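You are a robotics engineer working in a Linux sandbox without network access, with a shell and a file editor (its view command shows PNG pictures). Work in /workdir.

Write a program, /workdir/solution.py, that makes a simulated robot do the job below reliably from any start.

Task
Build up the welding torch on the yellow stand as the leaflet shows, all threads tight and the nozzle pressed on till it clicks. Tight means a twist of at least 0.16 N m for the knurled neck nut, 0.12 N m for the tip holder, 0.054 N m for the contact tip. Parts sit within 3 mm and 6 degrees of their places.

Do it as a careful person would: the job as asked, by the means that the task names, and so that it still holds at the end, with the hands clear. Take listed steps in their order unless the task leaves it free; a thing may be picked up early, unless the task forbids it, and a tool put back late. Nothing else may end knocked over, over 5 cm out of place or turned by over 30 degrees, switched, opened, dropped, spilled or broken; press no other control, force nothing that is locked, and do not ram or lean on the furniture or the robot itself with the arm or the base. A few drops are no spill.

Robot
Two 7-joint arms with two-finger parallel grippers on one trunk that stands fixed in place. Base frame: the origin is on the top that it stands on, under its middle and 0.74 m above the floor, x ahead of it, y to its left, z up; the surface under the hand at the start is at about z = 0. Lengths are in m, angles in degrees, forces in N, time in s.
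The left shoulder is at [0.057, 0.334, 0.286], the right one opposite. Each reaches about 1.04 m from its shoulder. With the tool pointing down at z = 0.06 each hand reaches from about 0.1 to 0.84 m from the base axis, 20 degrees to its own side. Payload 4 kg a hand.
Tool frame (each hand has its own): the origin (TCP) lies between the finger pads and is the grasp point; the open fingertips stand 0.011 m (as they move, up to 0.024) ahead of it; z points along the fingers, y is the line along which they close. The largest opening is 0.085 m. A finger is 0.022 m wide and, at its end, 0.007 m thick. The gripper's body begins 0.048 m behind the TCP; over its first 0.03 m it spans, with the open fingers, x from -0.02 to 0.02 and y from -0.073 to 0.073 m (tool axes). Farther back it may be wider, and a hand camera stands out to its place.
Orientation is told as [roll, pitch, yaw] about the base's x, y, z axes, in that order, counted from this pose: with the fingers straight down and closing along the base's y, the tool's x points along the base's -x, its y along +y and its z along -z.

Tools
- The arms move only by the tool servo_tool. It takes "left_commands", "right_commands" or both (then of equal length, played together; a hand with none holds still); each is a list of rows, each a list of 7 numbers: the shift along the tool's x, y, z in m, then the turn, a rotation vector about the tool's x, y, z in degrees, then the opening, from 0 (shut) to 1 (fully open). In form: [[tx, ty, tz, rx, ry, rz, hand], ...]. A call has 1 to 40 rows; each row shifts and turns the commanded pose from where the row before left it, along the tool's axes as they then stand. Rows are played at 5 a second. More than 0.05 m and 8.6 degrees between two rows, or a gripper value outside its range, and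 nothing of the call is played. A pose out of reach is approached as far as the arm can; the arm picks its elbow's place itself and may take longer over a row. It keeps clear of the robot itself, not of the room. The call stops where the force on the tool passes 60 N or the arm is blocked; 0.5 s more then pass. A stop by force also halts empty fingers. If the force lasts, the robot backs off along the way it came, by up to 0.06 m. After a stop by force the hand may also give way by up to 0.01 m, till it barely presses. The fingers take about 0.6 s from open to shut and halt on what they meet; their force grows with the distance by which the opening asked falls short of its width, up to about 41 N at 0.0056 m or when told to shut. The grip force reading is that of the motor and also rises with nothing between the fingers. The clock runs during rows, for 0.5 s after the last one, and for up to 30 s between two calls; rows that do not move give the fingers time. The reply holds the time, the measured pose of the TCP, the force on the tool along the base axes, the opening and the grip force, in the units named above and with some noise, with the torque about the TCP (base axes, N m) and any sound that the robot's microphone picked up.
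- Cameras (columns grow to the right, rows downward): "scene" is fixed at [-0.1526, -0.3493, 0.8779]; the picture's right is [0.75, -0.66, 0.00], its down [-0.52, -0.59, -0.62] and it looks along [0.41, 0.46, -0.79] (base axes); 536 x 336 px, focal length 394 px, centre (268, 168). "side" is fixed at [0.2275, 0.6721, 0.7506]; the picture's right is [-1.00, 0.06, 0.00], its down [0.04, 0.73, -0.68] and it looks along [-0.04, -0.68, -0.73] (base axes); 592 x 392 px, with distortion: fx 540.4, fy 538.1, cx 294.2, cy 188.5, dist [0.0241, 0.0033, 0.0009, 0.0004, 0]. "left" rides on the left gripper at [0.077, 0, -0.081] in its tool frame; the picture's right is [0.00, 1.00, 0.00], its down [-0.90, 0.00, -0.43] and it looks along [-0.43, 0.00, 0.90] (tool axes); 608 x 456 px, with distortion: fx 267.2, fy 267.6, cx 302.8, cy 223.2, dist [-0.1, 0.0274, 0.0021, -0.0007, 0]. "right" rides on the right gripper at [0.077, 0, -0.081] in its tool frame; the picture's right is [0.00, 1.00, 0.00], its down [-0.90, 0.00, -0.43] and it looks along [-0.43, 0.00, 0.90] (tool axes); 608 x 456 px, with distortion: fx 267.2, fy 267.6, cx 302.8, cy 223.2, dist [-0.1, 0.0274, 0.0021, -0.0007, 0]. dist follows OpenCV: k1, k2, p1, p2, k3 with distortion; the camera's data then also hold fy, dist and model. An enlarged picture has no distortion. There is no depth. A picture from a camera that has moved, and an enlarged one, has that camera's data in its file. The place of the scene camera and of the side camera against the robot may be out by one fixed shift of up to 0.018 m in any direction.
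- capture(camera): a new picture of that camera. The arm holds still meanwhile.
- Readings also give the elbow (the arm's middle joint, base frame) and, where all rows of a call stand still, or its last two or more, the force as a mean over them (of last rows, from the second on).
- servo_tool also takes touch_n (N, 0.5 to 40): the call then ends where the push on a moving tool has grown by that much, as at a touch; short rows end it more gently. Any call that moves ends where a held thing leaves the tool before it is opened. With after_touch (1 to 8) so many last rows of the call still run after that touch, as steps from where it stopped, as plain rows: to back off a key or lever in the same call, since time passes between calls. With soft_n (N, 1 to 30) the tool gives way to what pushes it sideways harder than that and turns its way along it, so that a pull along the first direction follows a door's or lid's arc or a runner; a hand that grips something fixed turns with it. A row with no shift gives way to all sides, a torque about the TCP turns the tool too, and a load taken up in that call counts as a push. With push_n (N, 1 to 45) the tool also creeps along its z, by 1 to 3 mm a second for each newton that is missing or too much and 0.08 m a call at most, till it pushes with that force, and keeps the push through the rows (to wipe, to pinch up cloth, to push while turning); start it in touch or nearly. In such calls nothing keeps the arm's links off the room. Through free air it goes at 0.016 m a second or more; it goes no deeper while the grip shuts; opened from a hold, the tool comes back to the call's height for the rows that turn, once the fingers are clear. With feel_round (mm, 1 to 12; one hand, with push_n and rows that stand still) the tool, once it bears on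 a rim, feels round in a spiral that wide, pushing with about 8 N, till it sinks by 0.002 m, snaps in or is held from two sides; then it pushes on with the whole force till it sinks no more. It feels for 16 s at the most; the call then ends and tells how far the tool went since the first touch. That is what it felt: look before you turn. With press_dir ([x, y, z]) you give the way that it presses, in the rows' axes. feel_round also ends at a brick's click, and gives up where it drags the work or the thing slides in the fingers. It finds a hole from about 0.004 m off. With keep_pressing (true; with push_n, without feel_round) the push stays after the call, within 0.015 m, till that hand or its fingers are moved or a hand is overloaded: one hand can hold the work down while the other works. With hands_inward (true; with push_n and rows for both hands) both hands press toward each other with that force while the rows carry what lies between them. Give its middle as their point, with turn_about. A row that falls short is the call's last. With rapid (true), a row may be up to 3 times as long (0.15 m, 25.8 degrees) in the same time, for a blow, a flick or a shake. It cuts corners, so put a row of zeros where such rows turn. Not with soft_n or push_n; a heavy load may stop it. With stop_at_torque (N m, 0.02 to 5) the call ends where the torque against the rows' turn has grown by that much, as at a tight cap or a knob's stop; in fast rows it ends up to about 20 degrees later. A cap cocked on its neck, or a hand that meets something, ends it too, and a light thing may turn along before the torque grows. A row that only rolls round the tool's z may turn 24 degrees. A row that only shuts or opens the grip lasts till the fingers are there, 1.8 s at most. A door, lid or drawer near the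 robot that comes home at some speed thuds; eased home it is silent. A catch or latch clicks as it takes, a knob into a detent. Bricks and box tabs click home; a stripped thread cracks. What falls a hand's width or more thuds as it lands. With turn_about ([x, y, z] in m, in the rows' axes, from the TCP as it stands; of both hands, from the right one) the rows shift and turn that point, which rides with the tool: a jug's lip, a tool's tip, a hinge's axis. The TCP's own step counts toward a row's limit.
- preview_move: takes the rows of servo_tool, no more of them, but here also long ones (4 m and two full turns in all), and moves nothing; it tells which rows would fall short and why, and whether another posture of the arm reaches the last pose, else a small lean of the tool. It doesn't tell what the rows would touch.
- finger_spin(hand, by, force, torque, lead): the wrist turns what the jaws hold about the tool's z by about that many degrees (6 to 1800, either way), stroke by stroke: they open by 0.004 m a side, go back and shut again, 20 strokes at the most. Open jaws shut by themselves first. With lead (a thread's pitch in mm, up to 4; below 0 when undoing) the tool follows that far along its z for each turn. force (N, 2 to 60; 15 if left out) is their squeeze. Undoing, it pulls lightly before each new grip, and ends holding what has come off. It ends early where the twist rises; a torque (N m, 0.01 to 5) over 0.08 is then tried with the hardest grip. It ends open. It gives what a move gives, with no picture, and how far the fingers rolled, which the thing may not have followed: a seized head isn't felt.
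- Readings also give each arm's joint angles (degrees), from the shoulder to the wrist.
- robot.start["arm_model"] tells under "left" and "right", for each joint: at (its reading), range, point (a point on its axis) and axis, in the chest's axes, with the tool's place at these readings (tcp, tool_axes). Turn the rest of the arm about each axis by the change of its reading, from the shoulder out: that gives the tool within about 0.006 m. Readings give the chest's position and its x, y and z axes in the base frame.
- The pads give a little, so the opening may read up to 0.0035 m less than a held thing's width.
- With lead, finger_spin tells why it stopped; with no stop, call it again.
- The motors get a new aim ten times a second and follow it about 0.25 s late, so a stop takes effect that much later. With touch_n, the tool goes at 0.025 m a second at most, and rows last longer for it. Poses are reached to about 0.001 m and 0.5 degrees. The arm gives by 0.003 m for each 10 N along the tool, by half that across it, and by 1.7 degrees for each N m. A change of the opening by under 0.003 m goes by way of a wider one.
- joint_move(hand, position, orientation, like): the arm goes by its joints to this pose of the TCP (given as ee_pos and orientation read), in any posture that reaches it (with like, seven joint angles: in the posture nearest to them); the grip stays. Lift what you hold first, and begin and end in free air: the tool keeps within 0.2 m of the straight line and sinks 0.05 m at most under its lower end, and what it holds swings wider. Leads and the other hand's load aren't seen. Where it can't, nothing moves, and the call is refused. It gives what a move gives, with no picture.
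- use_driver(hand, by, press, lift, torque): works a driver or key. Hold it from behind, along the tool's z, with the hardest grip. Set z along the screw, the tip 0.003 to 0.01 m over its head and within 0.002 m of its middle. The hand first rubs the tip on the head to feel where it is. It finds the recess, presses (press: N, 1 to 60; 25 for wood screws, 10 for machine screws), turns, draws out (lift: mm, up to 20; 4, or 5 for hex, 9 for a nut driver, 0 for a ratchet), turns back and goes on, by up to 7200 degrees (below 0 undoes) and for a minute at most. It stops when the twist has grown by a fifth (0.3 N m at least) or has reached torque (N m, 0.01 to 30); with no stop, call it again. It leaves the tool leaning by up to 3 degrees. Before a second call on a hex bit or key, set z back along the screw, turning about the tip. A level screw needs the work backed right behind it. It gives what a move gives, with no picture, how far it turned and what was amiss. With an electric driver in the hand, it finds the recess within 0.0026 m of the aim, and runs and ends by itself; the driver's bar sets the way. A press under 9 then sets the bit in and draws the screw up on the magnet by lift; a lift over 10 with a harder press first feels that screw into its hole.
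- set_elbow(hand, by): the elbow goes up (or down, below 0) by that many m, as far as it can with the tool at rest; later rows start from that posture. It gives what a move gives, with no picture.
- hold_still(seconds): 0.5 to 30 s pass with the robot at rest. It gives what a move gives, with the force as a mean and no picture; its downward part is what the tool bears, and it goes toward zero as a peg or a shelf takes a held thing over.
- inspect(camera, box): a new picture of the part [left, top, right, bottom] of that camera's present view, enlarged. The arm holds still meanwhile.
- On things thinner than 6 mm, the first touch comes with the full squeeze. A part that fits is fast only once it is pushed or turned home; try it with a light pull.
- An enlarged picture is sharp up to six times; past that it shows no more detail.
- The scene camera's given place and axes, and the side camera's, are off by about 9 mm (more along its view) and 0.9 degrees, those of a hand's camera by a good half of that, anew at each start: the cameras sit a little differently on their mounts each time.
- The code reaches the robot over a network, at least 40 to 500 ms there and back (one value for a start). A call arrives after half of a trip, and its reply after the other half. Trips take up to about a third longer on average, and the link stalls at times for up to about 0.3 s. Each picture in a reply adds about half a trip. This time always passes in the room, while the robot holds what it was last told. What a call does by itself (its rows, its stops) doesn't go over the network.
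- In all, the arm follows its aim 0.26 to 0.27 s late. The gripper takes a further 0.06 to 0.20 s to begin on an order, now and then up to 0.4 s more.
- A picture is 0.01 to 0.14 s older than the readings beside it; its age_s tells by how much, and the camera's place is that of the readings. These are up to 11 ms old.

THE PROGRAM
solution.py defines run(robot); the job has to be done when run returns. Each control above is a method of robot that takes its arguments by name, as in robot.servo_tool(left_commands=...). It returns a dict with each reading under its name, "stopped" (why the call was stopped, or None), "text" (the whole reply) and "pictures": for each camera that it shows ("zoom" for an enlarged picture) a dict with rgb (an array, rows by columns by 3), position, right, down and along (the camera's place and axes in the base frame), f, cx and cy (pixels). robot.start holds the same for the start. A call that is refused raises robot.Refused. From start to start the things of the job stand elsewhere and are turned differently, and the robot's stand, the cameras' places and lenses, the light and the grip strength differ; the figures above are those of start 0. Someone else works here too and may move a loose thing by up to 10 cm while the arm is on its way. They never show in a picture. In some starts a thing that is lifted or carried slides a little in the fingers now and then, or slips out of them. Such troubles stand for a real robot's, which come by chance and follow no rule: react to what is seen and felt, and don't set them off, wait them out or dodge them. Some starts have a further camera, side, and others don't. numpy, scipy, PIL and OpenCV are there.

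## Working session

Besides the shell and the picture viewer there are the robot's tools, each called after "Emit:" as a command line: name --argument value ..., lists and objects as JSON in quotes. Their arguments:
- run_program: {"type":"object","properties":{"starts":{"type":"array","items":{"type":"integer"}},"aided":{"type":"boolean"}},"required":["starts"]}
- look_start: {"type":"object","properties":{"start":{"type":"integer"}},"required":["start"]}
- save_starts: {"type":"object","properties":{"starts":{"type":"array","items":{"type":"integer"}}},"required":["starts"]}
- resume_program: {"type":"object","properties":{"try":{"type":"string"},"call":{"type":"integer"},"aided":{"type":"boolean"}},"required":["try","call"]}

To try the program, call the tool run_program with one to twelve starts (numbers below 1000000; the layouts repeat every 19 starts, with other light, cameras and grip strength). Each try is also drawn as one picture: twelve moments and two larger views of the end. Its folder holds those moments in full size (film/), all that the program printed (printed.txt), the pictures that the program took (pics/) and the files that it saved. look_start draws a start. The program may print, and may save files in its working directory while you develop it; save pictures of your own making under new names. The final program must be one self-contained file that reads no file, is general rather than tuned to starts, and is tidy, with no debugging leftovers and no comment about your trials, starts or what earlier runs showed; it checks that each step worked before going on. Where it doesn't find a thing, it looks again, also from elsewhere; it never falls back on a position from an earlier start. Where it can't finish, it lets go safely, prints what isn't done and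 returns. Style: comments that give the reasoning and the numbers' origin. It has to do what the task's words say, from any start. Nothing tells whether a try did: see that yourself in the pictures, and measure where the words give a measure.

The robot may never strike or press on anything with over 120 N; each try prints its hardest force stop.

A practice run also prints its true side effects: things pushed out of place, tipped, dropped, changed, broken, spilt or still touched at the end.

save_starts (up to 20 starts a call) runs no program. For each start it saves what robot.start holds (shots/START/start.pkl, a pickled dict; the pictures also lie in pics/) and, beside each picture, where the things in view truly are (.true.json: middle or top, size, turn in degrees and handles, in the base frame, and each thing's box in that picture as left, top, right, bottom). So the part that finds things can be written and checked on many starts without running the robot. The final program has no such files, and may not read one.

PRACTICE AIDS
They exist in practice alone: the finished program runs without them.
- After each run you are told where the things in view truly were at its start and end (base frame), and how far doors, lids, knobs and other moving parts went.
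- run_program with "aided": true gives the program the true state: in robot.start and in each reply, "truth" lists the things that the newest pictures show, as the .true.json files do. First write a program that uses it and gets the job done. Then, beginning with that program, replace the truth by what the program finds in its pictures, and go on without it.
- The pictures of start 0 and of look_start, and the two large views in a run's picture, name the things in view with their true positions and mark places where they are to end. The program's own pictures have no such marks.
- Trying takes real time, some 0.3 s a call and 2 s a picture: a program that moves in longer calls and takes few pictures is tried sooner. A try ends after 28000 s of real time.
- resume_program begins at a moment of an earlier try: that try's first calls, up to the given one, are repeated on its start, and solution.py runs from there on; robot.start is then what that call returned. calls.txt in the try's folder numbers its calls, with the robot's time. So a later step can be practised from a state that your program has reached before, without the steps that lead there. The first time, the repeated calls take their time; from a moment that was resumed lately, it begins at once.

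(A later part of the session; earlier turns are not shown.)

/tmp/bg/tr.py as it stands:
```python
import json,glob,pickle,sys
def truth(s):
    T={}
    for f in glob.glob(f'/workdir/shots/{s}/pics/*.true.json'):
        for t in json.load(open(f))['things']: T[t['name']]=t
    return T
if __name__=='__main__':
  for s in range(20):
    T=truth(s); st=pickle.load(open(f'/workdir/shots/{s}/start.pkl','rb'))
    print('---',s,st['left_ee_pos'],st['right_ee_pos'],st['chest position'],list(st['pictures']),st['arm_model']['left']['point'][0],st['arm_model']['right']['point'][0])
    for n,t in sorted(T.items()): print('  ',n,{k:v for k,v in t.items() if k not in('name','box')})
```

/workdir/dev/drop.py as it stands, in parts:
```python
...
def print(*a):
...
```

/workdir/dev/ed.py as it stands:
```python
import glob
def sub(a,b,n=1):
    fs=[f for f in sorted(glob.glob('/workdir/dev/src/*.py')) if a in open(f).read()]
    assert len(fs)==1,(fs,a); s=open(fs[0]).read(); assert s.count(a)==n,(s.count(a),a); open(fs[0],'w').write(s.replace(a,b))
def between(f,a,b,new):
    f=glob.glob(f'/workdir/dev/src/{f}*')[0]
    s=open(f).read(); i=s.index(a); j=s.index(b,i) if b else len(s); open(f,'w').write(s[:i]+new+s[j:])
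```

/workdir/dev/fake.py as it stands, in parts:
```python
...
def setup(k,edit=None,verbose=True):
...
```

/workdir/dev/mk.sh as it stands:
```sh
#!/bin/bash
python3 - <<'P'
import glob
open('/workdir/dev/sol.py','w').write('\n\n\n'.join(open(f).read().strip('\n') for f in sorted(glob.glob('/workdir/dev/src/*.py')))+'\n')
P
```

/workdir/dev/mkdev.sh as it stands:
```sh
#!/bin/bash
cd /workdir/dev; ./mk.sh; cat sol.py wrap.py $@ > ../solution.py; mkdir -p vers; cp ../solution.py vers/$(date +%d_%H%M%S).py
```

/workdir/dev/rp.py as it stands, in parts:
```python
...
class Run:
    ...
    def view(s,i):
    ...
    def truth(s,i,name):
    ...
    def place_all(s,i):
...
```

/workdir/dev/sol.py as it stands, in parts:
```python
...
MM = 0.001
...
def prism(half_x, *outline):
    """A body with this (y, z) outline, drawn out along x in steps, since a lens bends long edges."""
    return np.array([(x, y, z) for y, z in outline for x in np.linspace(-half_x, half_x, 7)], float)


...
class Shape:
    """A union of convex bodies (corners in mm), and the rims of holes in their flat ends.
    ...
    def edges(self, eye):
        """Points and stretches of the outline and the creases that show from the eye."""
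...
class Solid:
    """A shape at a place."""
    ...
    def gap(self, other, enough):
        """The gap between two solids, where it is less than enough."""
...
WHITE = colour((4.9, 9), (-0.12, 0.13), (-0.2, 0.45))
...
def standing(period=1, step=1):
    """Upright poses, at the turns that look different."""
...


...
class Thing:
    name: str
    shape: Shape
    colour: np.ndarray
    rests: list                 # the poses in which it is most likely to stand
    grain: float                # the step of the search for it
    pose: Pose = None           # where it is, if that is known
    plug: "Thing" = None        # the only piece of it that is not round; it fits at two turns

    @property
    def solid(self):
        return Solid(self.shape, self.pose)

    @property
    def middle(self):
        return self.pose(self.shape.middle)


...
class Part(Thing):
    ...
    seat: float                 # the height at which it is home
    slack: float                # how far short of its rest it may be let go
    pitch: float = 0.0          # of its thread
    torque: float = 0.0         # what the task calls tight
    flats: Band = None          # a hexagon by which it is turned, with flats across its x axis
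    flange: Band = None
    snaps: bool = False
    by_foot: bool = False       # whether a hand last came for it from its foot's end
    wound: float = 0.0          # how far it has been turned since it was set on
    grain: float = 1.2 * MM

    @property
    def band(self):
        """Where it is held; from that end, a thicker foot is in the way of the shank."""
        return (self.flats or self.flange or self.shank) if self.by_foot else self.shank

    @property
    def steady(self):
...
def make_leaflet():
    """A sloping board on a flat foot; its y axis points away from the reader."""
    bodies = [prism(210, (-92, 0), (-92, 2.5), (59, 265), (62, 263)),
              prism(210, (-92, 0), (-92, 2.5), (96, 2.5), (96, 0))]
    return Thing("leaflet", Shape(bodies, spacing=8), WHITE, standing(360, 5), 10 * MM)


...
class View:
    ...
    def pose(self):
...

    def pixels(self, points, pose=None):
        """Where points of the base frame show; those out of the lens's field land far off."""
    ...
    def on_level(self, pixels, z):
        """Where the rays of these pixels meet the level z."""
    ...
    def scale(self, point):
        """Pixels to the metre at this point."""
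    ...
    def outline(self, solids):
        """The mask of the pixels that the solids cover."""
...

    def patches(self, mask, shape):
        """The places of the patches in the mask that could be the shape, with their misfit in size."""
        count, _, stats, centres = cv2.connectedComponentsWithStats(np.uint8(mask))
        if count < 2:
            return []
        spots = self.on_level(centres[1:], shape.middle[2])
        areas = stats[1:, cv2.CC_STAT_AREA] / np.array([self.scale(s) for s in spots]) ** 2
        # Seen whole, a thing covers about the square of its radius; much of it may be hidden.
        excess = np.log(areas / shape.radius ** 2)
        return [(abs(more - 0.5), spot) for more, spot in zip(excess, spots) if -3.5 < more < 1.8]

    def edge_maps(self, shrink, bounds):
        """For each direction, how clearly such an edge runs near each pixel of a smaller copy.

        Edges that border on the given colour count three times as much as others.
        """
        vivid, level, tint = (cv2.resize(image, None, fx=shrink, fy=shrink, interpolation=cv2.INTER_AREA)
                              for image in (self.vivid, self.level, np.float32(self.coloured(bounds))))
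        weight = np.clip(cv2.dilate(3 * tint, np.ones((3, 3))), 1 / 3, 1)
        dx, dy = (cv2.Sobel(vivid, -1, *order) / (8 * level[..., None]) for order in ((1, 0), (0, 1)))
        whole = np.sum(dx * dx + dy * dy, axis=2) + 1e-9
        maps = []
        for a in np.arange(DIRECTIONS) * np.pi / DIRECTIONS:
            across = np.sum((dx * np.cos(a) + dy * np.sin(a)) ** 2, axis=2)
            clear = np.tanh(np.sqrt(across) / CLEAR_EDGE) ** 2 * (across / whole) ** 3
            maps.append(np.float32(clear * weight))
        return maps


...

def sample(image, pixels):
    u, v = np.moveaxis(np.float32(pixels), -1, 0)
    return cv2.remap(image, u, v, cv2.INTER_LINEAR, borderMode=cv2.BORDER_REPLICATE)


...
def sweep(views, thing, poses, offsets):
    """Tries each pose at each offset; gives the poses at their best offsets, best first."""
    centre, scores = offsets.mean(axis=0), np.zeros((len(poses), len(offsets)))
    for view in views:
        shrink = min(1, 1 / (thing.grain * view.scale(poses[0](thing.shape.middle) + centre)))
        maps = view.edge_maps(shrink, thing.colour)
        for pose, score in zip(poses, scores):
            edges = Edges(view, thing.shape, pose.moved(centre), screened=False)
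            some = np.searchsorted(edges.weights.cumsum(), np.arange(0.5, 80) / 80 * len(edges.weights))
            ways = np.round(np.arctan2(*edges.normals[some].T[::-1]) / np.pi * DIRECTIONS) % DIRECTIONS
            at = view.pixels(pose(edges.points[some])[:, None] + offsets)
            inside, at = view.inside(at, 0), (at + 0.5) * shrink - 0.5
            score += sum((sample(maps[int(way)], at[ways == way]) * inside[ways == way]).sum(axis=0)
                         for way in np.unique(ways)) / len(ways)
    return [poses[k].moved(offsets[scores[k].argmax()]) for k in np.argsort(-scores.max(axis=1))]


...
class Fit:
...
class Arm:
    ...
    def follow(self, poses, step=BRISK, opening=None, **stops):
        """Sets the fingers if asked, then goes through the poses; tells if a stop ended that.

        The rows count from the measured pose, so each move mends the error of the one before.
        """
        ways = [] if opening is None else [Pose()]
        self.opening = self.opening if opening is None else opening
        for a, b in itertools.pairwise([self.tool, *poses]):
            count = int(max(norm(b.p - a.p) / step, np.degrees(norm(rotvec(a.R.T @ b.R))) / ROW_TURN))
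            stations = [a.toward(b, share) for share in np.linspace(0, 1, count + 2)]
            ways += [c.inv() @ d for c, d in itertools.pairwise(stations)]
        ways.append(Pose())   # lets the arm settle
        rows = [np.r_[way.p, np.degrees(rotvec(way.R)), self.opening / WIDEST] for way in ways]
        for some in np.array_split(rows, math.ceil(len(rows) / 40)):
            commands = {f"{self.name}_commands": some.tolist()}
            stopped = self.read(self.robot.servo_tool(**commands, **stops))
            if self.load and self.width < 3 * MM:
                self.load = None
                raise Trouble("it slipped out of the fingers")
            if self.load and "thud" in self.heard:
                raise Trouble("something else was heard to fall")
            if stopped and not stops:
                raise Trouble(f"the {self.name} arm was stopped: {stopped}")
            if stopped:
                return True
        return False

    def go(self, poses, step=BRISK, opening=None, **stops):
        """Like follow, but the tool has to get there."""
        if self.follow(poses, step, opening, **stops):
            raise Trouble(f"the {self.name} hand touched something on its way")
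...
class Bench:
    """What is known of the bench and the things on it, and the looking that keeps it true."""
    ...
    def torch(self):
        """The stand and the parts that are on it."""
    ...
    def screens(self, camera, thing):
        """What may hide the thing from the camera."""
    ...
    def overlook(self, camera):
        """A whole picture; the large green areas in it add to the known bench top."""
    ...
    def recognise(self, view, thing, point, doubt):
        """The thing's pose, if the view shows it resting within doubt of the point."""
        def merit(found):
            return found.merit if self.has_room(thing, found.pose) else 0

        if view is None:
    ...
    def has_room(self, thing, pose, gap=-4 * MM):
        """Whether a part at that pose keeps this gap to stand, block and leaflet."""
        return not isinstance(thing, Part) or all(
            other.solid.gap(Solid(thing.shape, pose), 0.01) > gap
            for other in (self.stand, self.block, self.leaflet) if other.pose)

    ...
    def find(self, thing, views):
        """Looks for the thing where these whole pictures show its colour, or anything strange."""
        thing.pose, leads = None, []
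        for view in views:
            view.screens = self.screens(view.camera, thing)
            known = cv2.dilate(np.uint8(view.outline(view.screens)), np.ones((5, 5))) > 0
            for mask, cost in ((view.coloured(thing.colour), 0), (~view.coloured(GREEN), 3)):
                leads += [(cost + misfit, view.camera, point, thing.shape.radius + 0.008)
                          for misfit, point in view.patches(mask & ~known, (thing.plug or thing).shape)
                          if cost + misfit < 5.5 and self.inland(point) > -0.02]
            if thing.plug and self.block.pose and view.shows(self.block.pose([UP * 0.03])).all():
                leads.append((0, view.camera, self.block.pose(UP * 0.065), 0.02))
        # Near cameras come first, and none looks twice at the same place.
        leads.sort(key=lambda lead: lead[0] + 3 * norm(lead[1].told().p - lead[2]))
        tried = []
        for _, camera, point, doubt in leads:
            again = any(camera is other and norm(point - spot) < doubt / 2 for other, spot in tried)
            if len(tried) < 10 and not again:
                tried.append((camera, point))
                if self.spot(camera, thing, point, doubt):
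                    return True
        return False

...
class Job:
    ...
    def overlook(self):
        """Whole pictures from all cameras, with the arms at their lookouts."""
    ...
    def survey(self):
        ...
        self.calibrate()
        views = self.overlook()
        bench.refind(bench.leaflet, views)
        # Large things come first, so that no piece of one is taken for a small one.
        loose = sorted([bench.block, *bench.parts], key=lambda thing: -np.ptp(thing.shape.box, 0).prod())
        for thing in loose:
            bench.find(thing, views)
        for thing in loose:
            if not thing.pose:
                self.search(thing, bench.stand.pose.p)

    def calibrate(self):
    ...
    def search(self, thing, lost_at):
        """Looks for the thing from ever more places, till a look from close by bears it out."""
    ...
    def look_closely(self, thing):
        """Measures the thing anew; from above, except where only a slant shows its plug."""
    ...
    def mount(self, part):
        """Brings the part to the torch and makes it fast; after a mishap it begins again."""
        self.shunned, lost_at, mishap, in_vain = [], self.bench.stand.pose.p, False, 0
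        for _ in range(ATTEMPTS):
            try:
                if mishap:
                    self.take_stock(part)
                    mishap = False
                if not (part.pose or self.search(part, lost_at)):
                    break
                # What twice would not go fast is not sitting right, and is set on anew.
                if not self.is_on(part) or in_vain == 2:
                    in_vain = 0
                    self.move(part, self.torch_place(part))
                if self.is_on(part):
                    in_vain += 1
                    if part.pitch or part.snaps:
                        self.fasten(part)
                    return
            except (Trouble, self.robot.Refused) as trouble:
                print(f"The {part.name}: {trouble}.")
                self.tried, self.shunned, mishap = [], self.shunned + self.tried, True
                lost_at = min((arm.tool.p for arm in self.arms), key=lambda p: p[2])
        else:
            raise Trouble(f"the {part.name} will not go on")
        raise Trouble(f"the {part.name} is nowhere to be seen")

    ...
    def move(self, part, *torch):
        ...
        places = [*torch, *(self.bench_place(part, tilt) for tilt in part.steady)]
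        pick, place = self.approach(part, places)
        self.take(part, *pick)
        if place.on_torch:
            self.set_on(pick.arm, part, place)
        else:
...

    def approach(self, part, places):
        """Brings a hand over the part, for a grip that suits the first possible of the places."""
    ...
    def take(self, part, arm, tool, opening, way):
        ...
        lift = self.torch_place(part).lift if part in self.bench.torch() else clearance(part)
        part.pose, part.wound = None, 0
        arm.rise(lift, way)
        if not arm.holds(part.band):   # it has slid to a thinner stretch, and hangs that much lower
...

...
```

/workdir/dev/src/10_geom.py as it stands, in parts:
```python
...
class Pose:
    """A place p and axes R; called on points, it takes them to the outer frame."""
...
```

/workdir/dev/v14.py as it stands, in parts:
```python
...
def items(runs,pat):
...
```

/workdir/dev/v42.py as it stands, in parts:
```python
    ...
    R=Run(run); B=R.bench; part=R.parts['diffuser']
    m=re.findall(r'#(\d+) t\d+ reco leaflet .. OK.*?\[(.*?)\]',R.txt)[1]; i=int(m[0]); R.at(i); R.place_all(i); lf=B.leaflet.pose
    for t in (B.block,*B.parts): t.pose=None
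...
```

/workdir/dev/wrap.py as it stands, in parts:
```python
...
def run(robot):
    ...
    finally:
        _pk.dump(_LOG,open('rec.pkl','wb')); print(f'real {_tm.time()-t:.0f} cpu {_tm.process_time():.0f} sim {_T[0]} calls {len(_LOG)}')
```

View /workdir/dev/m.png

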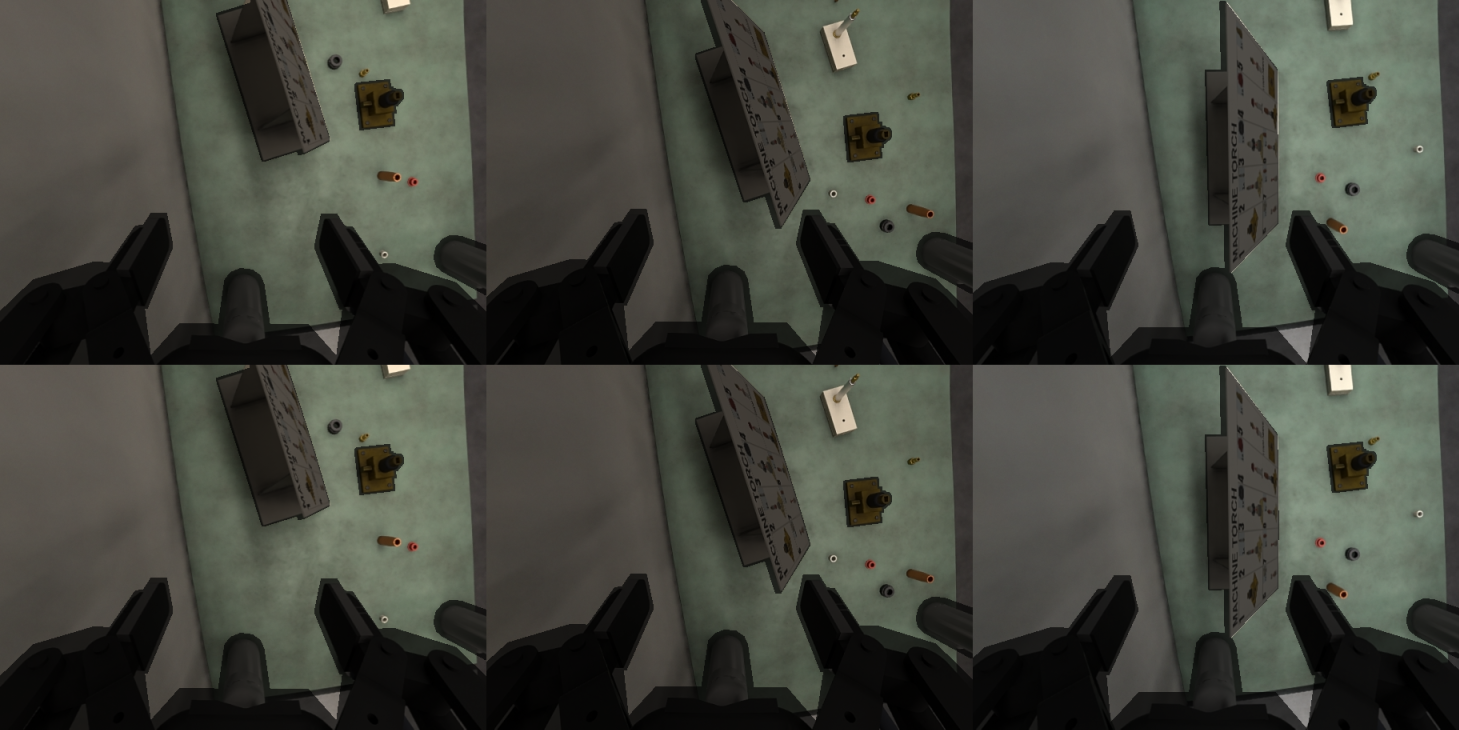

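```bash
cd /workdir/dev; export OMP_NUM_THREADS=1 OPENBLAS_NUM_THREADS=1; cat > e10.py <<'E'
from ed import *
sub('''    return np.array([(x, y, z) for y, z in outline for x in np.linspace(-half_x, half_x, 7)], float)
''','''    steps = np.linspace(-half_x, half_x, 2 + int(half_x / 40))
    return np.array([(x, y, z) for y, z in outline for x in steps])
''')
between('30','    def patches(','    def edge_maps','''    def patches(self, mask, known, shape):
        """Misfits and places of the patches in the mask, off all that is known, that may be the shape."""
        count, labels, stats, centres = cv2.connectedComponentsWithStats(np.uint8(mask & ~known))
        if count < 2:
            return []
        spots = self.on_level(centres[1:], shape.middle[2])
        areas = stats[1:, cv2.CC_STAT_AREA] / np.array([self.scale(s) for s in spots]) ** 2
        # Seen whole, a thing covers about the square of its radius; much of it may be hidden.
        excess = np.log(areas / shape.radius ** 2)
        # What borders on a known thing may be a sliver of that.
        borders = np.isin(np.arange(1, count), labels[grown(known, 3)])
        misfits = np.abs(excess - 0.5) + 1.5 * borders
        return [(misfits[k], spots[k]) for k in np.flatnonzero((excess > -3.5) & (excess < 1.8))]

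''')
sub('''def sample(image, pixels):''','''def grown(mask, size):
    return cv2.dilate(np.uint8(mask), np.ones((size, size))) > 0


def sample(image, pixels):''')
sub('''            known = cv2.dilate(np.uint8(view.outline(view.screens)), np.ones((5, 5))) > 0
''','''            known = grown(view.outline(view.screens), 5)
''')
sub('''view.patches(mask & ~known, (thing.plug or thing).shape)
                          if cost + misfit < 5.5 and''','''view.patches(mask, known, (thing.plug or thing).shape)
                          if cost + misfit < 6 and''')
# memory
sub('''            at = view.pixels(pose(edges.points[some])[:, None] + offsets)
            inside, at = view.inside(at, 0), (at + 0.5) * shrink - 0.5
            score += sum((sample(maps[int(way)], at[ways == way]) * inside[ways == way]).sum(axis=0)
                         for way in np.unique(ways)) / len(ways)
''','''            for way in np.unique(ways):
                at = view.pixels(pose(edges.points[some[ways == way]])[:, None] + offsets)
                clear = sample(maps[int(way)], (at + 0.5) * shrink - 0.5) * view.inside(at, 0)
                score += clear.sum(axis=0) / len(ways)
''')
# room
sub('''        return not isinstance(thing, Part) or all(
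            other.solid.gap(Solid(thing.shape, pose), 0.01) > gap
''','''        return not isinstance(thing, Part) or all(
            Solid(other.bulk or other.shape, other.pose).gap(Solid(thing.shape, pose), 0.01) > gap
''')
sub('''    plug: "Thing" = None        # the only piece of it that is not round; it fits at two turns
''','''    plug: "Thing" = None        # the only piece of it that is not round; it fits at two turns
    bulk: Shape = None          # the space that it takes up, if it is hollow
    decoys: tuple = ()          # points at which something else seems to have been taken for it
''')
sub('''    return Thing("leaflet", Shape(bodies, spacing=8), WHITE, standing(360, 5), 10 * MM)
''','''    return Thing("leaflet", Shape(bodies, spacing=8), WHITE, standing(360, 5), 10 * MM,
                 bulk=Shape([np.vstack(bodies)], spacing=8))
''')
sub('''            return found.merit if self.has_room(thing, found.pose) else 0
''','''            decoy = any(norm(found.pose(thing.shape.middle) - each) < 0.03 for each in thing.decoys)
            return found.merit if self.has_room(thing, found.pose) and not decoy else 0
''')
sub('''                return True
            thing.pose = None
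        return False
''','''                return True
            thing.pose = None
        # With nothing else like it, what was doubted may be the thing after all.
        doubted, thing.decoys = thing.decoys, ()
        return bool(doubted) and self.search(thing, doubted[0])
''')
sub('''                if not (part.pose or self.search(part, lost_at)):
                    break
''','''                # What twice could not be picked up may only look like the part.
                if part.misses >= 2 and part.pose and part not in self.bench.torch():
                    part.decoys, part.pose, part.misses = (*part.decoys, part.middle), None, 0
                if not (part.pose or self.search(part, lost_at)):
                    break
''')
sub('''        pick, place = self.approach(part, places)
        self.take(part, *pick)
''','''        part.misses += 1
        pick, place = self.approach(part, places)
        self.take(part, *pick)
        part.misses = 0
''')
sub('''    wound: float = 0.0          # how far it has been turned since it was set on
''','''    misses: int = 0             # how often in a row it could not be picked up
    wound: float = 0.0          # how far it has been turned since it was set on
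''')
sub('''            if not thing.pose:
                self.search(thing, bench.stand.pose.p)
''','''            # The block tells where the neck stands, and from afar much else is as white and square.
            if not thing.pose or (thing is bench.block and not self.look_closely(thing)):
                self.search(thing, bench.stand.pose.p)
''')
E
python e10.py; ./mk.sh; awk 'length>105' sol.py; python v39.py
cat > v43.py <<'E'
from rp import *
import sys,collections
rank=collections.defaultdict(list)
for run in sorted(glob.glob('/workdir/runs/03[357]_*/rec.pkl')):
    run=run.split('/')[-2]; R=Run(run); B=R.bench
    m=re.findall(r'#(\d+) t\d+ reco leaflet .. OK.*?\[(.*?)\]',R.txt)[1]; i=int(m[0]); R.at(i); R.place_all(i+30); true={t:t.pose for t in (B.block,*B.parts)}
    for t in true: t.pose=None
    v=R.view(i); v.screens=B.screens(v.camera,B.leaflet)
    B.leaflet.pose=B.recognise(v,B.leaflet,np.array(m[1].split(),float),0.05)
    caps=[j for j in range(1,i) if R.L[j][0]=='capture']
    for j in caps:
        v=R.view(j); v.camera.capture=lambda v=v:v; B.overlook(v.camera)
    views=[R.view(j) for j in caps[len(caps)//2:]]
    for th in sorted(true,key=lambda thing: -np.ptp(thing.shape.box, 0).prod()):
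        t=R.truth(i+30,th.name.split()[-1]); n=[0]
        if not t: continue
        def spot(c,thing,p,d): n[0]+=1; return norm((p-t['centre'])[:2])<d
        B.spot=spot; ok=B.find(th,views); th.pose=true[th]; rank[th.name].append(n[0] if ok else 'x')
for k,v in rank.items(): print(k,*v)
E
python v43.py; mkdir -p /tmp/old; cat src_bak_0400/*.py > /tmp/old/sol.py; cp v43.py rp.py u.py /tmp/old/; cd /tmp/old; python v43.py
```

```text
        """Misfits and places of the patches in the mask, off all that is known, that may be the shape."""
rss 164.104
insulator None 4.257150888442993 rss 257.936
tip holder None 4.335575580596924 rss 257.936
nylon block 1 1 1 1 1 1 1 1 1 1 1 1 1 1 1 1 1 1 1 1 1 1 1 1 1 1 1 1 1 1 1 1 1 1 1
torch neck x x x 7 x x x x x x x x x x x x x x x x 9 x x x x x x x x 9 x x x x x
gas nozzle 1 1 1 1 2 1 1 1 1 1 1 1 1 1 1 1 1 1 1 1 1 1 1 1 1 1 1 1 9 1 1 1 1 1 1
knurled neck nut 1 1 1 1 1 2 1 1 1 1 2 1 1 1 1 1 2 1 1 1 1 1 1 1 1 2 2 1 1 1 1 1 x 1 1
insulator 1 1 1 1 1 1 1 1 1 1 1 1 1 1 1 1 1 1 1 1 1 1 1 1 1 1 1 1 1 1 1 1 1 1 1
tip holder 1 1 1 1 1 1 1 1 1 1 1 1 1 1 1 1 1 1 1 1 1 1 1 1 1 1 1 1 1 1 1 1 1 1 1
gas diffuser 3 1 1 1 1 1 1 1 2 1 1 1 1 1 1 1 1 3 1 1 1 1 1 1 1 1 1 1 1 1 1 1 1 1 1
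contact tip 1 x 1 x 1 1 1 1 1 1 1 2 1 2 1 1 1 1 x 1 x 1 1 1 1 1 1 1 1 1 1 3 1 2 x
nylon block 1 1 1 1 1 1 1 1 1 1 1 1 1 1 1 1 1 1 1 1 1 1 1 1 1 1 1 1 1 1 1 1 1 1 1
torch neck x x x 7 x x x x x x x x x x x x x x x x 9 x x x x x x x x 6 x x x x x
gas nozzle 1 1 1 1 1 1 1 1 1 1 1 1 1 1 1 1 1 1 1 1 1 1 1 1 1 1 1 1 2 1 1 1 1 1 1
knurled neck nut 1 1 1 1 1 2 1 1 1 2 2 1 1 1 1 1 3 1 1 1 1 1 1 1 1 2 5 1 3 1 1 1 x 1 1
insulator 1 1 1 1 1 1 1 1 1 1 1 1 1 1 1 1 1 1 1 1 1 1 1 1 1 1 1 1 1 1 1 1 1 1 1
tip holder 1 1 1 1 1 1 1 1 1 1 1 1 1 1 1 1 1 1 1 1 1 1 1 1 1 1 1 1 1 1 1 1 1 1 1
gas diffuser 3 1 1 1 1 1 1 1 4 2 1 1 1 1 1 1 1 2 1 1 1 1 1 1 1 2 1 1 2 1 1 1 1 1 1
contact tip 1 x 1 x 2 1 1 1 1 1 1 2 1 1 1 1 1 1 x 1 x 1 1 1 1 1 1 1 1 1 1 4 1 6 x
```

```bash
cd /workdir/dev; cat > e10.py <<'E'
from ed import *
sub('''"""Misfits and places of the patches in the mask, off all that is known, that may be the shape."""''','''"""The misfits and places of those patches in the mask that may be the shape."""''')
sub('''        # What borders on a known thing may be a sliver of that.
        borders = np.isin(np.arange(1, count), labels[grown(known, 3)])
        misfits = np.abs(excess - 0.5) + 1.5 * borders
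''','''        # What borders on a known thing may be a sliver of that.
        misfits = np.abs(excess - 0.5) + np.isin(np.arange(1, count), labels[grown(known, 3)])
''')
sub('''        self.take(part, *pick)
        part.misses = 0
''','''        self.take(part, *pick)
''')
sub('''        part.pose, part.wound = None, 0
''','''        part.pose, part.wound, part.misses = None, 0, 0
''')
E
python e10.py; ./mk.sh; cd ../runs; grep -B6 -A4 "no free way" 037_start143/log.txt | cut -c1-170; echo; grep -B8 -A3 "closed to 0" 037_start146/log.txt | cut -c1-170; echo; grep -B7 -A3 "closed to 0" 033_start123/log.txt | cut -c1-170; echo; grep -v "servo" 037_start144/log.txt | grep -B9 -A9 "catches" | cut -c1-170
```

```text
The gas nozzle: it slipped out of the fingers.
 #339 t884 meas nozzle le+sc NO s0.20 sh1.00 c0.19 alt0.00 [ 0.4409 -0.109   0.2102] tilt2.4 err [590.9  12.  196.2] T90 0.9s
 #342 t893 meas nozzle le+sc NO s0.21 sh1.00 c0.16 alt0.00 [ 0.4427 -0.1097  0.2111] tilt1.5 err [592.7  11.3 197.1] T90 0.8s
 #344 t893 meas nozzle le+sc NO s0.21 sh1.00 c0.12 alt0.00 [ 0.4343 -0.1069  0.2489] tilt12.6 err [584.3  14.1 234.9] T90 0.8s
 #353 t907 reco block ri OK s0.86 sh1.00 c0.87 alt0.00 [ 0.684  -0.1705  0.012 ] tilt0.0 err [-0.  -0.5  0. ] T0 0.2s
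 #354 t907 reco nozzle ri OK s0.80 sh0.81 c0.68 alt0.43 [-0.1531 -0.1204  0.0133] tilt90.0 err [-3.1  0.6 -0.7] T90 0.7s
The gas nozzle: there is no free way for the right arm.
PLAN gas nozzle left lean -50 [-0.1498 -0.1208  0.0318] q [-91.  52. 101. -57.  49. 143.] open 0.036 way 1.00 place 0
 #357 t924 reco nozzle le OK s0.75 sh1.00 c0.93 alt0.35 [-0.15   -0.1206  0.0133] tilt90.0 err [-0.   0.4 -0.7] T90 0.2s
   #362 t938 set_e l [-0.1473, -0.1217, 0.1237] F [0.9, -0.6, -0.7] T [0.02, 0.02, 0.01] w 0.0266 left hand out of reach, approached as far as the arm can: row 1
 #366 t949 held nozzle le+sc OK s0.83 sh1.00 c0.71 alt0.00 [ 0.4393 -0.1076  0.3321] tilt0.4 err [-0.7  0.4  0.1] T0 1.2s

PLAN insulator left lean 0 [ 0.2593 -0.1168  0.0303] q [-66.  44.  97.   0.  38.  -7.] open 0.031 way 1.00 place 0
 #201 t561 reco insulator le OK s0.69 sh1.00 c0.91 alt0.46 [ 0.2582 -0.1185  0.007 ] tilt0.0 err [-0.8  0.5  0. ] T0 0.2s
 #208 t577 held insulator le+sc OK s0.68 sh0.83 c0.62 alt0.00 [ 0.4398 -0.1066  0.2261] tilt0.2 err [-0.2 -0.6  0.1] T0 0.9s
   #212 t591 servo l [0.4396, -0.1097, 0.2021] F [0.7, -0.2, 0.3] T [0.0, 0.0, 0.0] w 0.0211 row 20: TOUCH
 #216 t595 meas insulator le+sc OK s0.68 sh0.98 c0.75 alt0.00 [ 0.4401 -0.1099  0.1792] tilt1.3 err [0.1 0.1 0.2] T0 0.6s
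The insulator is on.
PLAN tip holder right lean 0 [ 0.5435 -0.2693  0.0386] q [ 7. 43. 97.  0. 39. -7.] open 0.022 way 1.00 place 0
 #221 t614 reco holder ri OK s0.65 sh1.00 c0.92 alt0.41 [ 0.5394 -0.2695  0.014 ] tilt0.0 err [0.4 0.5 0. ] T0 0.2s
The tip holder: the fingers closed to 0 mm, which is not its width.
 #228 t628 meas insulator ri+le OK s0.66 sh0.97 c0.76 alt0.00 [ 0.4396 -0.1084  0.1803] tilt0.2 err [-0.4  1.6  1.3] T0 0.9s
PLAN tip holder right lean 0 [ 0.5394 -0.2695  0.0386] q [  7.  43.  98.   0.  39. -67.] open 0.022 way 1.00 place 0
 #230 t635 reco holder ri NO s0.03 sh1.00 c0.00 alt0.00 [ 0.5515 -0.2682  0.014 ] tilt0.0 err [-27.5  54.8   0. ] T0 0.2s

 #143 t356 reco insulator ri OK s0.59 sh1.00 c0.89 alt0.43 [ 0.3417 -0.0081  0.007 ] tilt0.0 err [-0.3 -0.1  0. ] T0 0.2s
 #150 t370 held insulator ri+sc OK s0.59 sh0.86 c0.64 alt0.00 [ 0.5414 -0.1079  0.2291] tilt0.1 err [-0.6  0.1  0.1] T0 1.2s
   #154 t379 servo r [0.5407, -0.1108, 0.2163] F [0.3, 0.2, 0.8] T [0.01, 0.01, 0.01] w 0.0207 row 11: TOUCH
 #159 t385 meas insulator ri+sc OK s0.64 sh0.97 c0.75 alt0.00 [ 0.5393 -0.1098  0.179 ] tilt2.6 err [-0.7  0.2 -0. ] T0 0.9s
The insulator is on.
PLAN tip holder right lean 0 [ 0.6056 -0.1919  0.0386] q [ 14.  51.  80.   0.  49. -62.]
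 #161 t391 reco holder ri OK s0.67 sh1.00 c0.89 alt0.37 [ 0.6054 -0.1913  0.014 ] tilt0.0 err [0.4 0.7 0. ] T0 0.3s
The tip holder: the fingers closed to 0 mm, which is not its width.
 #168 t402 meas insulator ri+le OK s0.51 sh0.97 c0.75 alt0.00 [ 0.5396 -0.1083  0.1805] tilt1.4 err [-0.4  1.7  1.5] T0 1.1s
PLAN tip holder right lean 0 [ 0.6054 -0.1913  0.0406] q [14. 50. 80.  0. 49. 13.]
 #170 t408 reco holder ri NO s0.04 sh1.00 c0.00 alt0.00 [ 0.5976 -0.1903  0.014 ] tilt0.0 err [-80.4 -66.3   0. ] T0 0.3s

 #54 t92 reco diffuser le OK s0.70 sh1.00 c0.49 alt0.51 [0.3858 0.0348 0.007 ] tilt0.0 err [-1.2  0.8  0. ] T0 0.3s
 #55 t92 reco tip le OK s0.80 sh1.00 c0.86 alt0.55 [ 0.6325 -0.0638  0.016 ] tilt0.0 err [-0.5  0.2  0. ] T0 0.4s
PLAN torch neck right lean 30 [ 0.8368 -0.0116  0.0607] q [21. 68. 42.  4. 39. -8.] open 0.027 way 1.00 place 0
 #57 t120 reco block ri OK s0.83 sh1.00 c0.93 alt0.00 [0.8133 0.0075 0.012 ] tilt0.0 err [-0.7  0.5  0. ] T0 0.1s
 #58 t120 reco neck ri OK s0.85 sh1.00 c0.87 alt0.27 [ 0.8393 -0.0092  0.065 ] tilt0.0 err [ 0.3 -0.2  0. ] T0 0.6s
The DROP torch neck rise [0.8344, -0.0114, 0.1302]
 #64 t135 held neck ri+sc NO s0.39 sh0.93 c0.14 alt0.00 [ 0.8381 -0.0093  0.1123] tilt0.2 err [-0.9 -0.3 47.3] T0 3.1s
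 #67 t143 held neck ri+le NO s0.40 sh0.73 c0.88 alt0.00 [ 0.542  -0.1098  0.1641] tilt0.1 err [-6.  -7.8 24.1] T11 3.7s
 #73 t152 held neck ri+le NO s0.45 sh0.80 c0.80 alt0.00 [ 0.5445 -0.1024  0.1678] tilt12.2 err [-1.5 -1.4 28.8] T12 4.0s
The torch neck: it catches on its way down.
 #80 t167 held neck ri+sc NO s0.38 sh0.91 c0.29 alt0.00 [ 0.5178 -0.2676  0.1513] tilt7.0 err [-0.2  2.4 33.3] T12 3.4s
 #83 t172 held neck ri+sc NO s0.38 sh0.90 c0.17 alt0.00 [ 0.5133 -0.269   0.1467] tilt3.5 err [-1.7  2.  26.7] T12 3.8s
PLAN torch neck right lean 10 [ 0.5202 -0.2794  0.1399] q [   1.   36.   90.    9.   62. -139.] open 0.027 way 1.00 place 0
 #89 t196 reco neck ri NO s0.30 sh1.00 c1.00 alt0.18 [ 0.5116 -0.2864  0.0097] tilt92.0 err [-50.4   1.6  -0.3] T92 1.2s
 #91 t204 reco neck ri NO s0.28 sh1.00 c0.85 alt0.29 [ 0.5236 -0.2923  0.0087] tilt92.0 err [-38.4  -4.3  -1.3] T92 1.5s
 #93 t204 reco neck ri NO s0.13 sh1.00 c0.00 alt0.00 [ 0.836  -0.0007  0.079 ] tilt0.0 err [274.  287.3  69. ] T92 1.1s
 #94 t204 reco neck ri OK s0.79 sh1.00 c0.56 alt0.23 [ 0.5619 -0.2886  0.0097] tilt92.0 err [-0.1 -0.6 -0.3] T92 2.6s
PLAN torch neck right lean 50 [ 0.579  -0.3052  0.0277] q [-10.  73.  46.  22.  97.  30.] open 0.027 way 1.00 place 0
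 #96 t214 reco neck ri OK s0.70 sh1.00 c0.73 alt0.24 [ 0.5627 -0.2893  0.0097] tilt92.0 err [ 0.7 -1.3 -0.3] T92 1.1s
```

```bash
cd /workdir/dev; export OMP_NUM_THREADS=1 OPENBLAS_NUM_THREADS=1; sed -i "s/calls {len(_LOG)}')/calls {len(_LOG)} mb {__import__(\"resource\").getrusage(0).ru_maxrss\/\/1000}')/" wrap.py; tail -1 wrap.py; cat > f12.py <<'E'
from fake import *
for mode in ('phantom','only'):
    F=setup(5); ph=Pose([0.35,-0.02,0]); n=[0]
    def see(self,thing):
        F.job_parts={p.name:p for p in self.parts}; P=F.true[thing.name]
        if thing.name=='insulator':
            if not thing.decoys and (mode=='phantom' or not n[0]): P=ph
            elif mode=='only' and thing.decoys: n[0]+=1; return False
        thing.pose=P; return True
    Bench.spot=lambda self,c,thing,*a: see(self,thing); Bench.find=lambda self,thing,v: see(self,thing); Bench.find_on_top=lambda *a:False
    loc=sol.locate; sol.locate=lambda v,part,*a: Fit(F.true[part.name],[1],float(F.true[part.name].p[2]>0.05),1,1)
    sol.run(F); print(F.t,n)
E
python f12.py
```

```text
        _pk.dump(_LOG,open('rec.pkl','wb')); print(f'real {_tm.time()-t:.0f} cpu {_tm.process_time():.0f} sim {_T[0]} calls {len(_LOG)} mb {__import__("resource").getrusage(0).ru_maxrss//1000}')
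[neck r 10 z80 4s] [nut r -30 z27 8s] <r -30 arc 270 3s> [insulator r 0 z30 1s] 
   The insulator: the fingers closed to 0 mm, which is not its width. [insulator r 0 z30 1s] 
   The insulator: the fingers closed to 0 mm, which is not its width. [insulator l 20 z31 3s] [holder r 0 z39 0s] <r 0 arc 240 1s> [diffuser r -10 z30 2s] [tip r 0 z33 0s] <r 0 arc 270 0s> [nozzle r 0 z30 19s] 
   The torch is built up. 791.6000000000271 [0]
[neck r 10 z80 4s] [nut r -30 z27 8s] <r -30 arc 270 3s> [insulator r 0 z30 1s] 
   The insulator: the fingers closed to 0 mm, which is not its width. [insulator r 0 z30 1s] 
   The insulator: the fingers closed to 0 mm, which is not its width. [insulator l 20 z31 3s] [holder r 0 z39 0s] <r 0 arc 240 1s> [diffuser r -10 z30 2s] [tip r 0 z33 0s] <r 0 arc 270 0s> [nozzle r 0 z30 18s] 
   The torch is built up. 1007.2000000000593 [22]
```

```bash
cd /workdir/dev; sed -i 's/^_SEED=.*/_SEED=23; _P=0.35/' drop.py; ./mkdev.sh drop.py
```

```text
(no output)
```

Emit:
run_program --starts '[151,127,142,148,149,153,154,155,156,157]' --aided true

```text
start 151: the program ran to its end; ended at 1259 s after 539 calls; force stops 0; side effects: none; picture: runs/038_start151/film.png
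truly, at the start (base frame, m): torch neck middle [0.885, -0.194, 0.065], turned 6.0 degrees; insulator middle [0.308, -0.204, 0.007], turned -165.0 degrees; gas diffuser middle [0.105, -0.097, 0.007], turned 23.0 degrees; knurled neck nut middle [0.67, -0.009, 0.01], turned 75.0 degrees; tip holder middle [0.63, -0.085, 0.014], turned -78.0 degrees; contact tip middle [0.918, -0.027, 0.016], turned 124.0 degrees; gas nozzle middle [0.339, -0.111, 0.034], turned -90.0 degrees; leaflet middle [0.65, 0.163, 0.133], turned 9.0 degrees
truly, at the end (base frame, m): torch neck middle [0.54, -0.11, 0.138], turned -2.0 degrees; insulator middle [0.54, -0.11, 0.179], turned 104.0 degrees; gas diffuser middle [0.54, -0.11, 0.205], turned 141.0 degrees; knurled neck nut middle [0.54, -0.11, 0.098], turned 110.0 degrees; tip holder middle [0.54, -0.11, 0.2], turned -166.0 degrees; contact tip middle [0.54, -0.11, 0.224], turned -160.0 degrees; gas nozzle middle [0.54, -0.109, 0.208], turned 162.0 degrees
The torch is built up.
real 1900 cpu 140 sim 1259.2 calls 540 mb 365

start 127: the program ran to its end; ended at 1194 s after 508 calls; force stops 0; side effects: ts neck was dropped, not set down; ts nozzle was dropped, not set down; picture: runs/038_start127/film.png
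truly, at the start (base frame, m): torch neck middle [0.722, -0.057, 0.065], turned 11.0 degrees; insulator middle [0.259, -0.119, 0.007], turned -32.0 degrees; gas diffuser middle [0.293, -0.004, 0.007], turned -17.0 degrees; knurled neck nut middle [0.172, -0.165, 0.01], turned -135.0 degrees; tip holder middle [0.539, -0.27, 0.014], turned 104.0 degrees; contact tip middle [0.825, -0.078, 0.016], turned -102.0 degrees; gas nozzle middle [0.211, -0.25, 0.034], turned -21.0 degrees; leaflet middle [0.531, 0.191, 0.133], turned 10.0 degrees; nylon block middle [0.693, -0.062, 0.012], turned 11.0 degrees
truly, at the end (base frame, m): torch neck middle [0.44, -0.11, 0.138], turned 178.0 degrees; insulator middle [0.439, -0.11, 0.179], turned 29.0 degrees; gas diffuser middle [0.441, -0.11, 0.205], turned -105.0 degrees; knurled neck nut middle [0.44, -0.11, 0.098], turned -111.0 degrees; tip holder middle [0.44, -0.11, 0.2], turned -168.0 degrees; contact tip middle [0.44, -0.11, 0.224], turned -21.0 degrees; gas nozzle middle [0.442, -0.11, 0.209], turned -51.0 degrees; leaflet middle [0.531, 0.191, 0.133], turned 10.0 degrees
The gas nozzle: it did not click.
The torch is built up.
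real 1795 cpu 104 sim 1194.3 calls 509 mb 373

start 142: the program ran to its end; ended at 1055 s after 388 calls; force stops 0; side effects: none; picture: runs/038_start142/film.png
truly, at the start (base frame, m): torch neck middle [0.835, -0.113, 0.065], turned -1.0 degrees; insulator middle [0.342, -0.008, 0.007], turned 158.0 degrees; gas diffuser middle [0.386, -0.313, 0.007], turned 79.0 degrees; knurled neck nut middle [0.297, -0.099, 0.01], turned -63.0 degrees; tip holder middle [0.606, -0.191, 0.014], turned 106.0 degrees; contact tip middle [0.852, -0.066, 0.005], turned 32.0 degrees; gas nozzle middle [0.208, -0.03, 0.034], turned 176.0 degrees; leaflet middle [0.451, 0.198, 0.133], turned -7.0 degrees
truly, at the end (base frame, m): torch neck middle [0.54, -0.11, 0.138], turned 178.0 degrees; insulator middle [0.54, -0.11, 0.179], turned 107.0 degrees; gas diffuser middle [0.54, -0.11, 0.205], turned 138.0 degrees; knurled neck nut middle [0.54, -0.11, 0.098], turned 35.0 degrees; tip holder middle [0.54, -0.11, 0.2], turned 138.0 degrees; contact tip middle [0.54, -0.11, 0.224], turned -91.0 degrees; gas nozzle middle [0.54, -0.11, 0.208], turned -3.0 degrees; leaflet middle [0.451, 0.198, 0.133], turned -7.0 degrees
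The torch is built up.
real 1577 cpu 128 sim 1055.1 calls 389 mb 373

start 148: the program ran to its end; ended at 1465 s after 591 calls; force stops 0; side effects: none; picture: runs/038_start148/film.png
truly, at the start (base frame, m): torch neck middle [0.315, -0.315, 0.065], turned -71.0 degrees; insulator middle [0.211, 0.27, 0.007], turned 123.0 degrees; gas diffuser middle [0.154, 0.138, 0.007], turned 79.0 degrees; knurled neck nut middle [0.228, 0.117, 0.01], turned 38.0 degrees; tip holder middle [0.213, 0.055, 0.014], turned 68.0 degrees; contact tip middle [0.114, -0.167, 0.016], turned -55.0 degrees; gas nozzle middle [0.239, 0.335, 0.034], turned 14.0 degrees; leaflet middle [0.523, -0.013, 0.133], turned -78.0 degrees; nylon block middle [0.305, -0.287, 0.012], turned -71.0 degrees
truly, at the end (base frame, m): torch neck middle [0.19, -0.04, 0.138], turned -92.0 degrees; insulator middle [0.19, -0.041, 0.179], turned -10.0 degrees; gas diffuser middle [0.19, -0.04, 0.205], turned 20.0 degrees; knurled neck nut middle [0.19, -0.04, 0.098], turned 46.0 degrees; tip holder middle [0.19, -0.04, 0.2], turned 177.0 degrees; contact tip middle [0.19, -0.04, 0.224], turned -20.0 degrees; gas nozzle middle [0.19, -0.04, 0.208], turned 110.0 degrees
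The torch is built up.
real 2205 cpu 214 sim 1465.4 calls 592 mb 370

start 149: the program ran to its end; ended at 1188 s after 464 calls; force stops 0; side effects: none; picture: runs/038_start149/film.png
truly, at the start (base frame, m): torch neck middle [0.291, -0.529, 0.065], turned -106.0 degrees; insulator middle [0.086, 0.1, 0.007], turned 55.0 degrees; gas diffuser middle [0.254, 0.162, 0.007], turned 42.0 degrees; knurled neck nut middle [0.316, 0.138, 0.01], turned 145.0 degrees; tip holder middle [0.271, -0.296, 0.014], turned -58.0 degrees; contact tip middle [0.2, -0.345, 0.016], turned 160.0 degrees; gas nozzle middle [0.281, -0.031, 0.034], turned -81.0 degrees; leaflet middle [0.5, -0.126, 0.133], turned -100.0 degrees; nylon block middle [0.3, -0.5, 0.012], turned -106.0 degrees
truly, at the end (base frame, m): torch neck middle [0.24, -0.14, 0.138], turned -92.0 degrees; insulator middle [0.24, -0.14, 0.179], turned -63.0 degrees; gas diffuser middle [0.24, -0.14, 0.205], turned -158.0 degrees; knurled neck nut middle [0.24, -0.14, 0.098], turned -64.0 degrees; tip holder middle [0.24, -0.14, 0.2], turned -79.0 degrees; contact tip middle [0.24, -0.14, 0.224], turned 57.0 degrees; gas nozzle middle [0.24, -0.139, 0.208], turned -2.0 degrees
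The torch is built up.
real 1747 cpu 105 sim 1187.8 calls 465 mb 346

start 153: the program ran to its end; ended at 1362 s after 514 calls; force stops 0; side effects: none; picture: runs/038_start153/film.png
truly, at the start (base frame, m): torch neck middle [0.268, -0.299, 0.065], turned -56.0 degrees; insulator middle [0.351, 0.323, 0.007], turned 93.0 degrees; gas diffuser middle [0.099, -0.149, 0.007], turned -76.0 degrees; knurled neck nut middle [0.279, 0.191, 0.01], turned 56.0 degrees; tip holder middle [0.423, -0.36, 0.014], turned -38.0 degrees; contact tip middle [0.18, -0.51, 0.016], turned -113.0 degrees; gas nozzle middle [0.246, -0.015, 0.034], turned -68.0 degrees; leaflet middle [0.523, 0.02, 0.133], turned -71.0 degrees; nylon block middle [0.251, -0.274, 0.012], turned -56.0 degrees
truly, at the end (base frame, m): torch neck middle [0.24, -0.09, 0.138], turned -92.0 degrees; insulator middle [0.24, -0.09, 0.179], turned -68.0 degrees; gas diffuser middle [0.24, -0.09, 0.205], turned -40.0 degrees; knurled neck nut middle [0.24, -0.09, 0.098], turned 150.0 degrees; tip holder middle [0.24, -0.09, 0.2], turned 28.0 degrees; contact tip middle [0.24, -0.09, 0.224], turned 172.0 degrees; gas nozzle middle [0.24, -0.09, 0.208], turned 33.0 degrees
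The torch is built up.
real 1957 cpu 104 sim 1361.8 calls 515 mb 355

start 154: the program ran to its end; ended at 1358 s after 557 calls; force stops 0; side effects: none; picture: runs/038_start154/film.png
truly, at the start (base frame, m): torch neck middle [0.689, -0.104, 0.065], turned 7.0 degrees; insulator middle [0.282, -0.137, 0.007], turned -116.0 degrees; gas diffuser middle [0.224, -0.041, 0.007], turned 152.0 degrees; knurled neck nut middle [0.202, -0.266, 0.01], turned -85.0 degrees; tip holder middle [0.612, 0.046, 0.014], turned 160.0 degrees; contact tip middle [0.445, -0.145, 0.026], turned -161.0 degrees; gas nozzle middle [0.287, -0.074, 0.034], turned -143.0 degrees; leaflet middle [0.506, 0.246, 0.133], turned -11.0 degrees; nylon block middle [0.659, -0.108, 0.012], turned 7.0 degrees
truly, at the end (base frame, m): torch neck middle [0.44, -0.11, 0.138], turned -2.0 degrees; insulator middle [0.441, -0.11, 0.179], turned -61.0 degrees; gas diffuser middle [0.44, -0.11, 0.205], turned 69.0 degrees; knurled neck nut middle [0.44, -0.11, 0.098], turned 19.0 degrees; tip holder middle [0.44, -0.11, 0.2], turned 25.0 degrees; contact tip middle [0.44, -0.11, 0.224], turned 2.0 degrees; gas nozzle middle [0.44, -0.11, 0.208], turned 149.0 degrees; leaflet middle [0.506, 0.246, 0.133], turned -11.0 degrees
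The torch is built up.
real 2159 cpu 244 sim 1357.9 calls 558 mb 374

start 155: the program ran to its end; ended at 1126 s after 414 calls; force stops 0; side effects: none; picture: runs/038_start155/film.png
truly, at the start (base frame, m): torch neck middle [0.299, -0.461, 0.065], turned -68.0 degrees; insulator middle [0.289, 0.156, 0.007], turned 153.0 degrees; gas diffuser middle [0.049, 0.178, 0.007], turned 74.0 degrees; knurled neck nut middle [0.066, -0.173, 0.01], turned -143.0 degrees; tip holder middle [0.279, 0.016, 0.014], turned -80.0 degrees; contact tip middle [0.255, -0.542, 0.016], turned 131.0 degrees; gas nozzle middle [0.357, -0.044, 0.034], turned 57.0 degrees; nylon block middle [0.287, -0.433, 0.012], turned -68.0 degrees; leaflet middle [0.544, -0.239, 0.133], turned -106.0 degrees
truly, at the end (base frame, m): torch neck middle [0.19, -0.14, 0.138], turned -92.0 degrees; insulator middle [0.19, -0.14, 0.179], turned 59.0 degrees; gas diffuser middle [0.19, -0.14, 0.205], turned 94.0 degrees; knurled neck nut middle [0.19, -0.14, 0.098], turned -6.0 degrees; tip holder middle [0.19, -0.14, 0.2], turned -124.0 degrees; contact tip middle [0.19, -0.14, 0.224], turned 101.0 degrees; gas nozzle middle [0.19, -0.14, 0.208], turned 154.0 degrees
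The torch is built up.
real 1673 cpu 102 sim 1125.5 calls 415 mb 355

start 156: the program ran to its end; ended at 1216 s after 416 calls; force stops 0; side effects: none; picture: runs/038_start156/film.png
truly, at the start (base frame, m): torch neck middle [0.247, -0.458, 0.065], turned -75.0 degrees; insulator middle [0.165, 0.314, 0.007], turned -51.0 degrees; gas diffuser middle [0.145, -0.214, 0.007], turned 69.0 degrees; knurled neck nut middle [0.079, -0.145, 0.01], turned 103.0 degrees; tip holder middle [0.267, -0.318, 0.014], turned 162.0 degrees; contact tip middle [0.319, -0.131, 0.016], turned 171.0 degrees; gas nozzle middle [0.218, -0.062, 0.034], turned 146.0 degrees; leaflet middle [0.463, -0.206, 0.133], turned -87.0 degrees; nylon block middle [0.239, -0.429, 0.012], turned -75.0 degrees
truly, at the end (base frame, m): torch neck middle [0.24, -0.14, 0.138], turned 88.0 degrees; insulator middle [0.24, -0.14, 0.179], turned -74.0 degrees; gas diffuser middle [0.24, -0.14, 0.205], turned 23.0 degrees; knurled neck nut middle [0.24, -0.14, 0.098], turned 154.0 degrees; tip holder middle [0.24, -0.14, 0.2], turned -75.0 degrees; contact tip middle [0.24, -0.14, 0.224], turned 51.0 degrees; gas nozzle middle [0.24, -0.14, 0.208], turned 129.0 degrees
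The torch is built up.
real 1672 cpu 80 sim 1215.4 calls 417 mb 374

start 157: the program ran to its end; ended at 1124 s after 414 calls; force stops 0; side effects: none; picture: runs/038_start157/film.png
truly, at the start (base frame, m): torch neck middle [0.703, -0.017, 0.065], turned 10.0 degrees; insulator middle [0.103, -0.19, 0.007], turned -106.0 degrees; gas diffuser middle [0.335, -0.239, 0.007], turned 18.0 degrees; knurled neck nut middle [0.257, -0.147, 0.01], turned -156.0 degrees; tip holder middle [0.672, -0.186, 0.014], turned -135.0 degrees; contact tip middle [0.736, -0.191, 0.016], turned -109.0 degrees; gas nozzle middle [0.432, -0.014, 0.034], turned -65.0 degrees; leaflet middle [0.496, 0.222, 0.133], turned -1.0 degrees
truly, at the end (base frame, m): torch neck middle [0.44, -0.11, 0.138], turned -2.0 degrees; insulator middle [0.44, -0.109, 0.179], turned 9.0 degrees; gas diffuser middle [0.44, -0.11, 0.205], turned 35.0 degrees; knurled neck nut middle [0.44, -0.11, 0.098], turned -119.0 degrees; tip holder middle [0.44, -0.11, 0.2], turned -77.0 degrees; contact tip middle [0.44, -0.11, 0.224], turned -35.0 degrees; gas nozzle middle [0.44, -0.11, 0.208], turned -68.0 degrees; leaflet middle [0.496, 0.222, 0.133], turned -1.0 degrees
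The torch is built up.
real 1682 cpu 94 sim 1123.9 calls 415 mb 376
```

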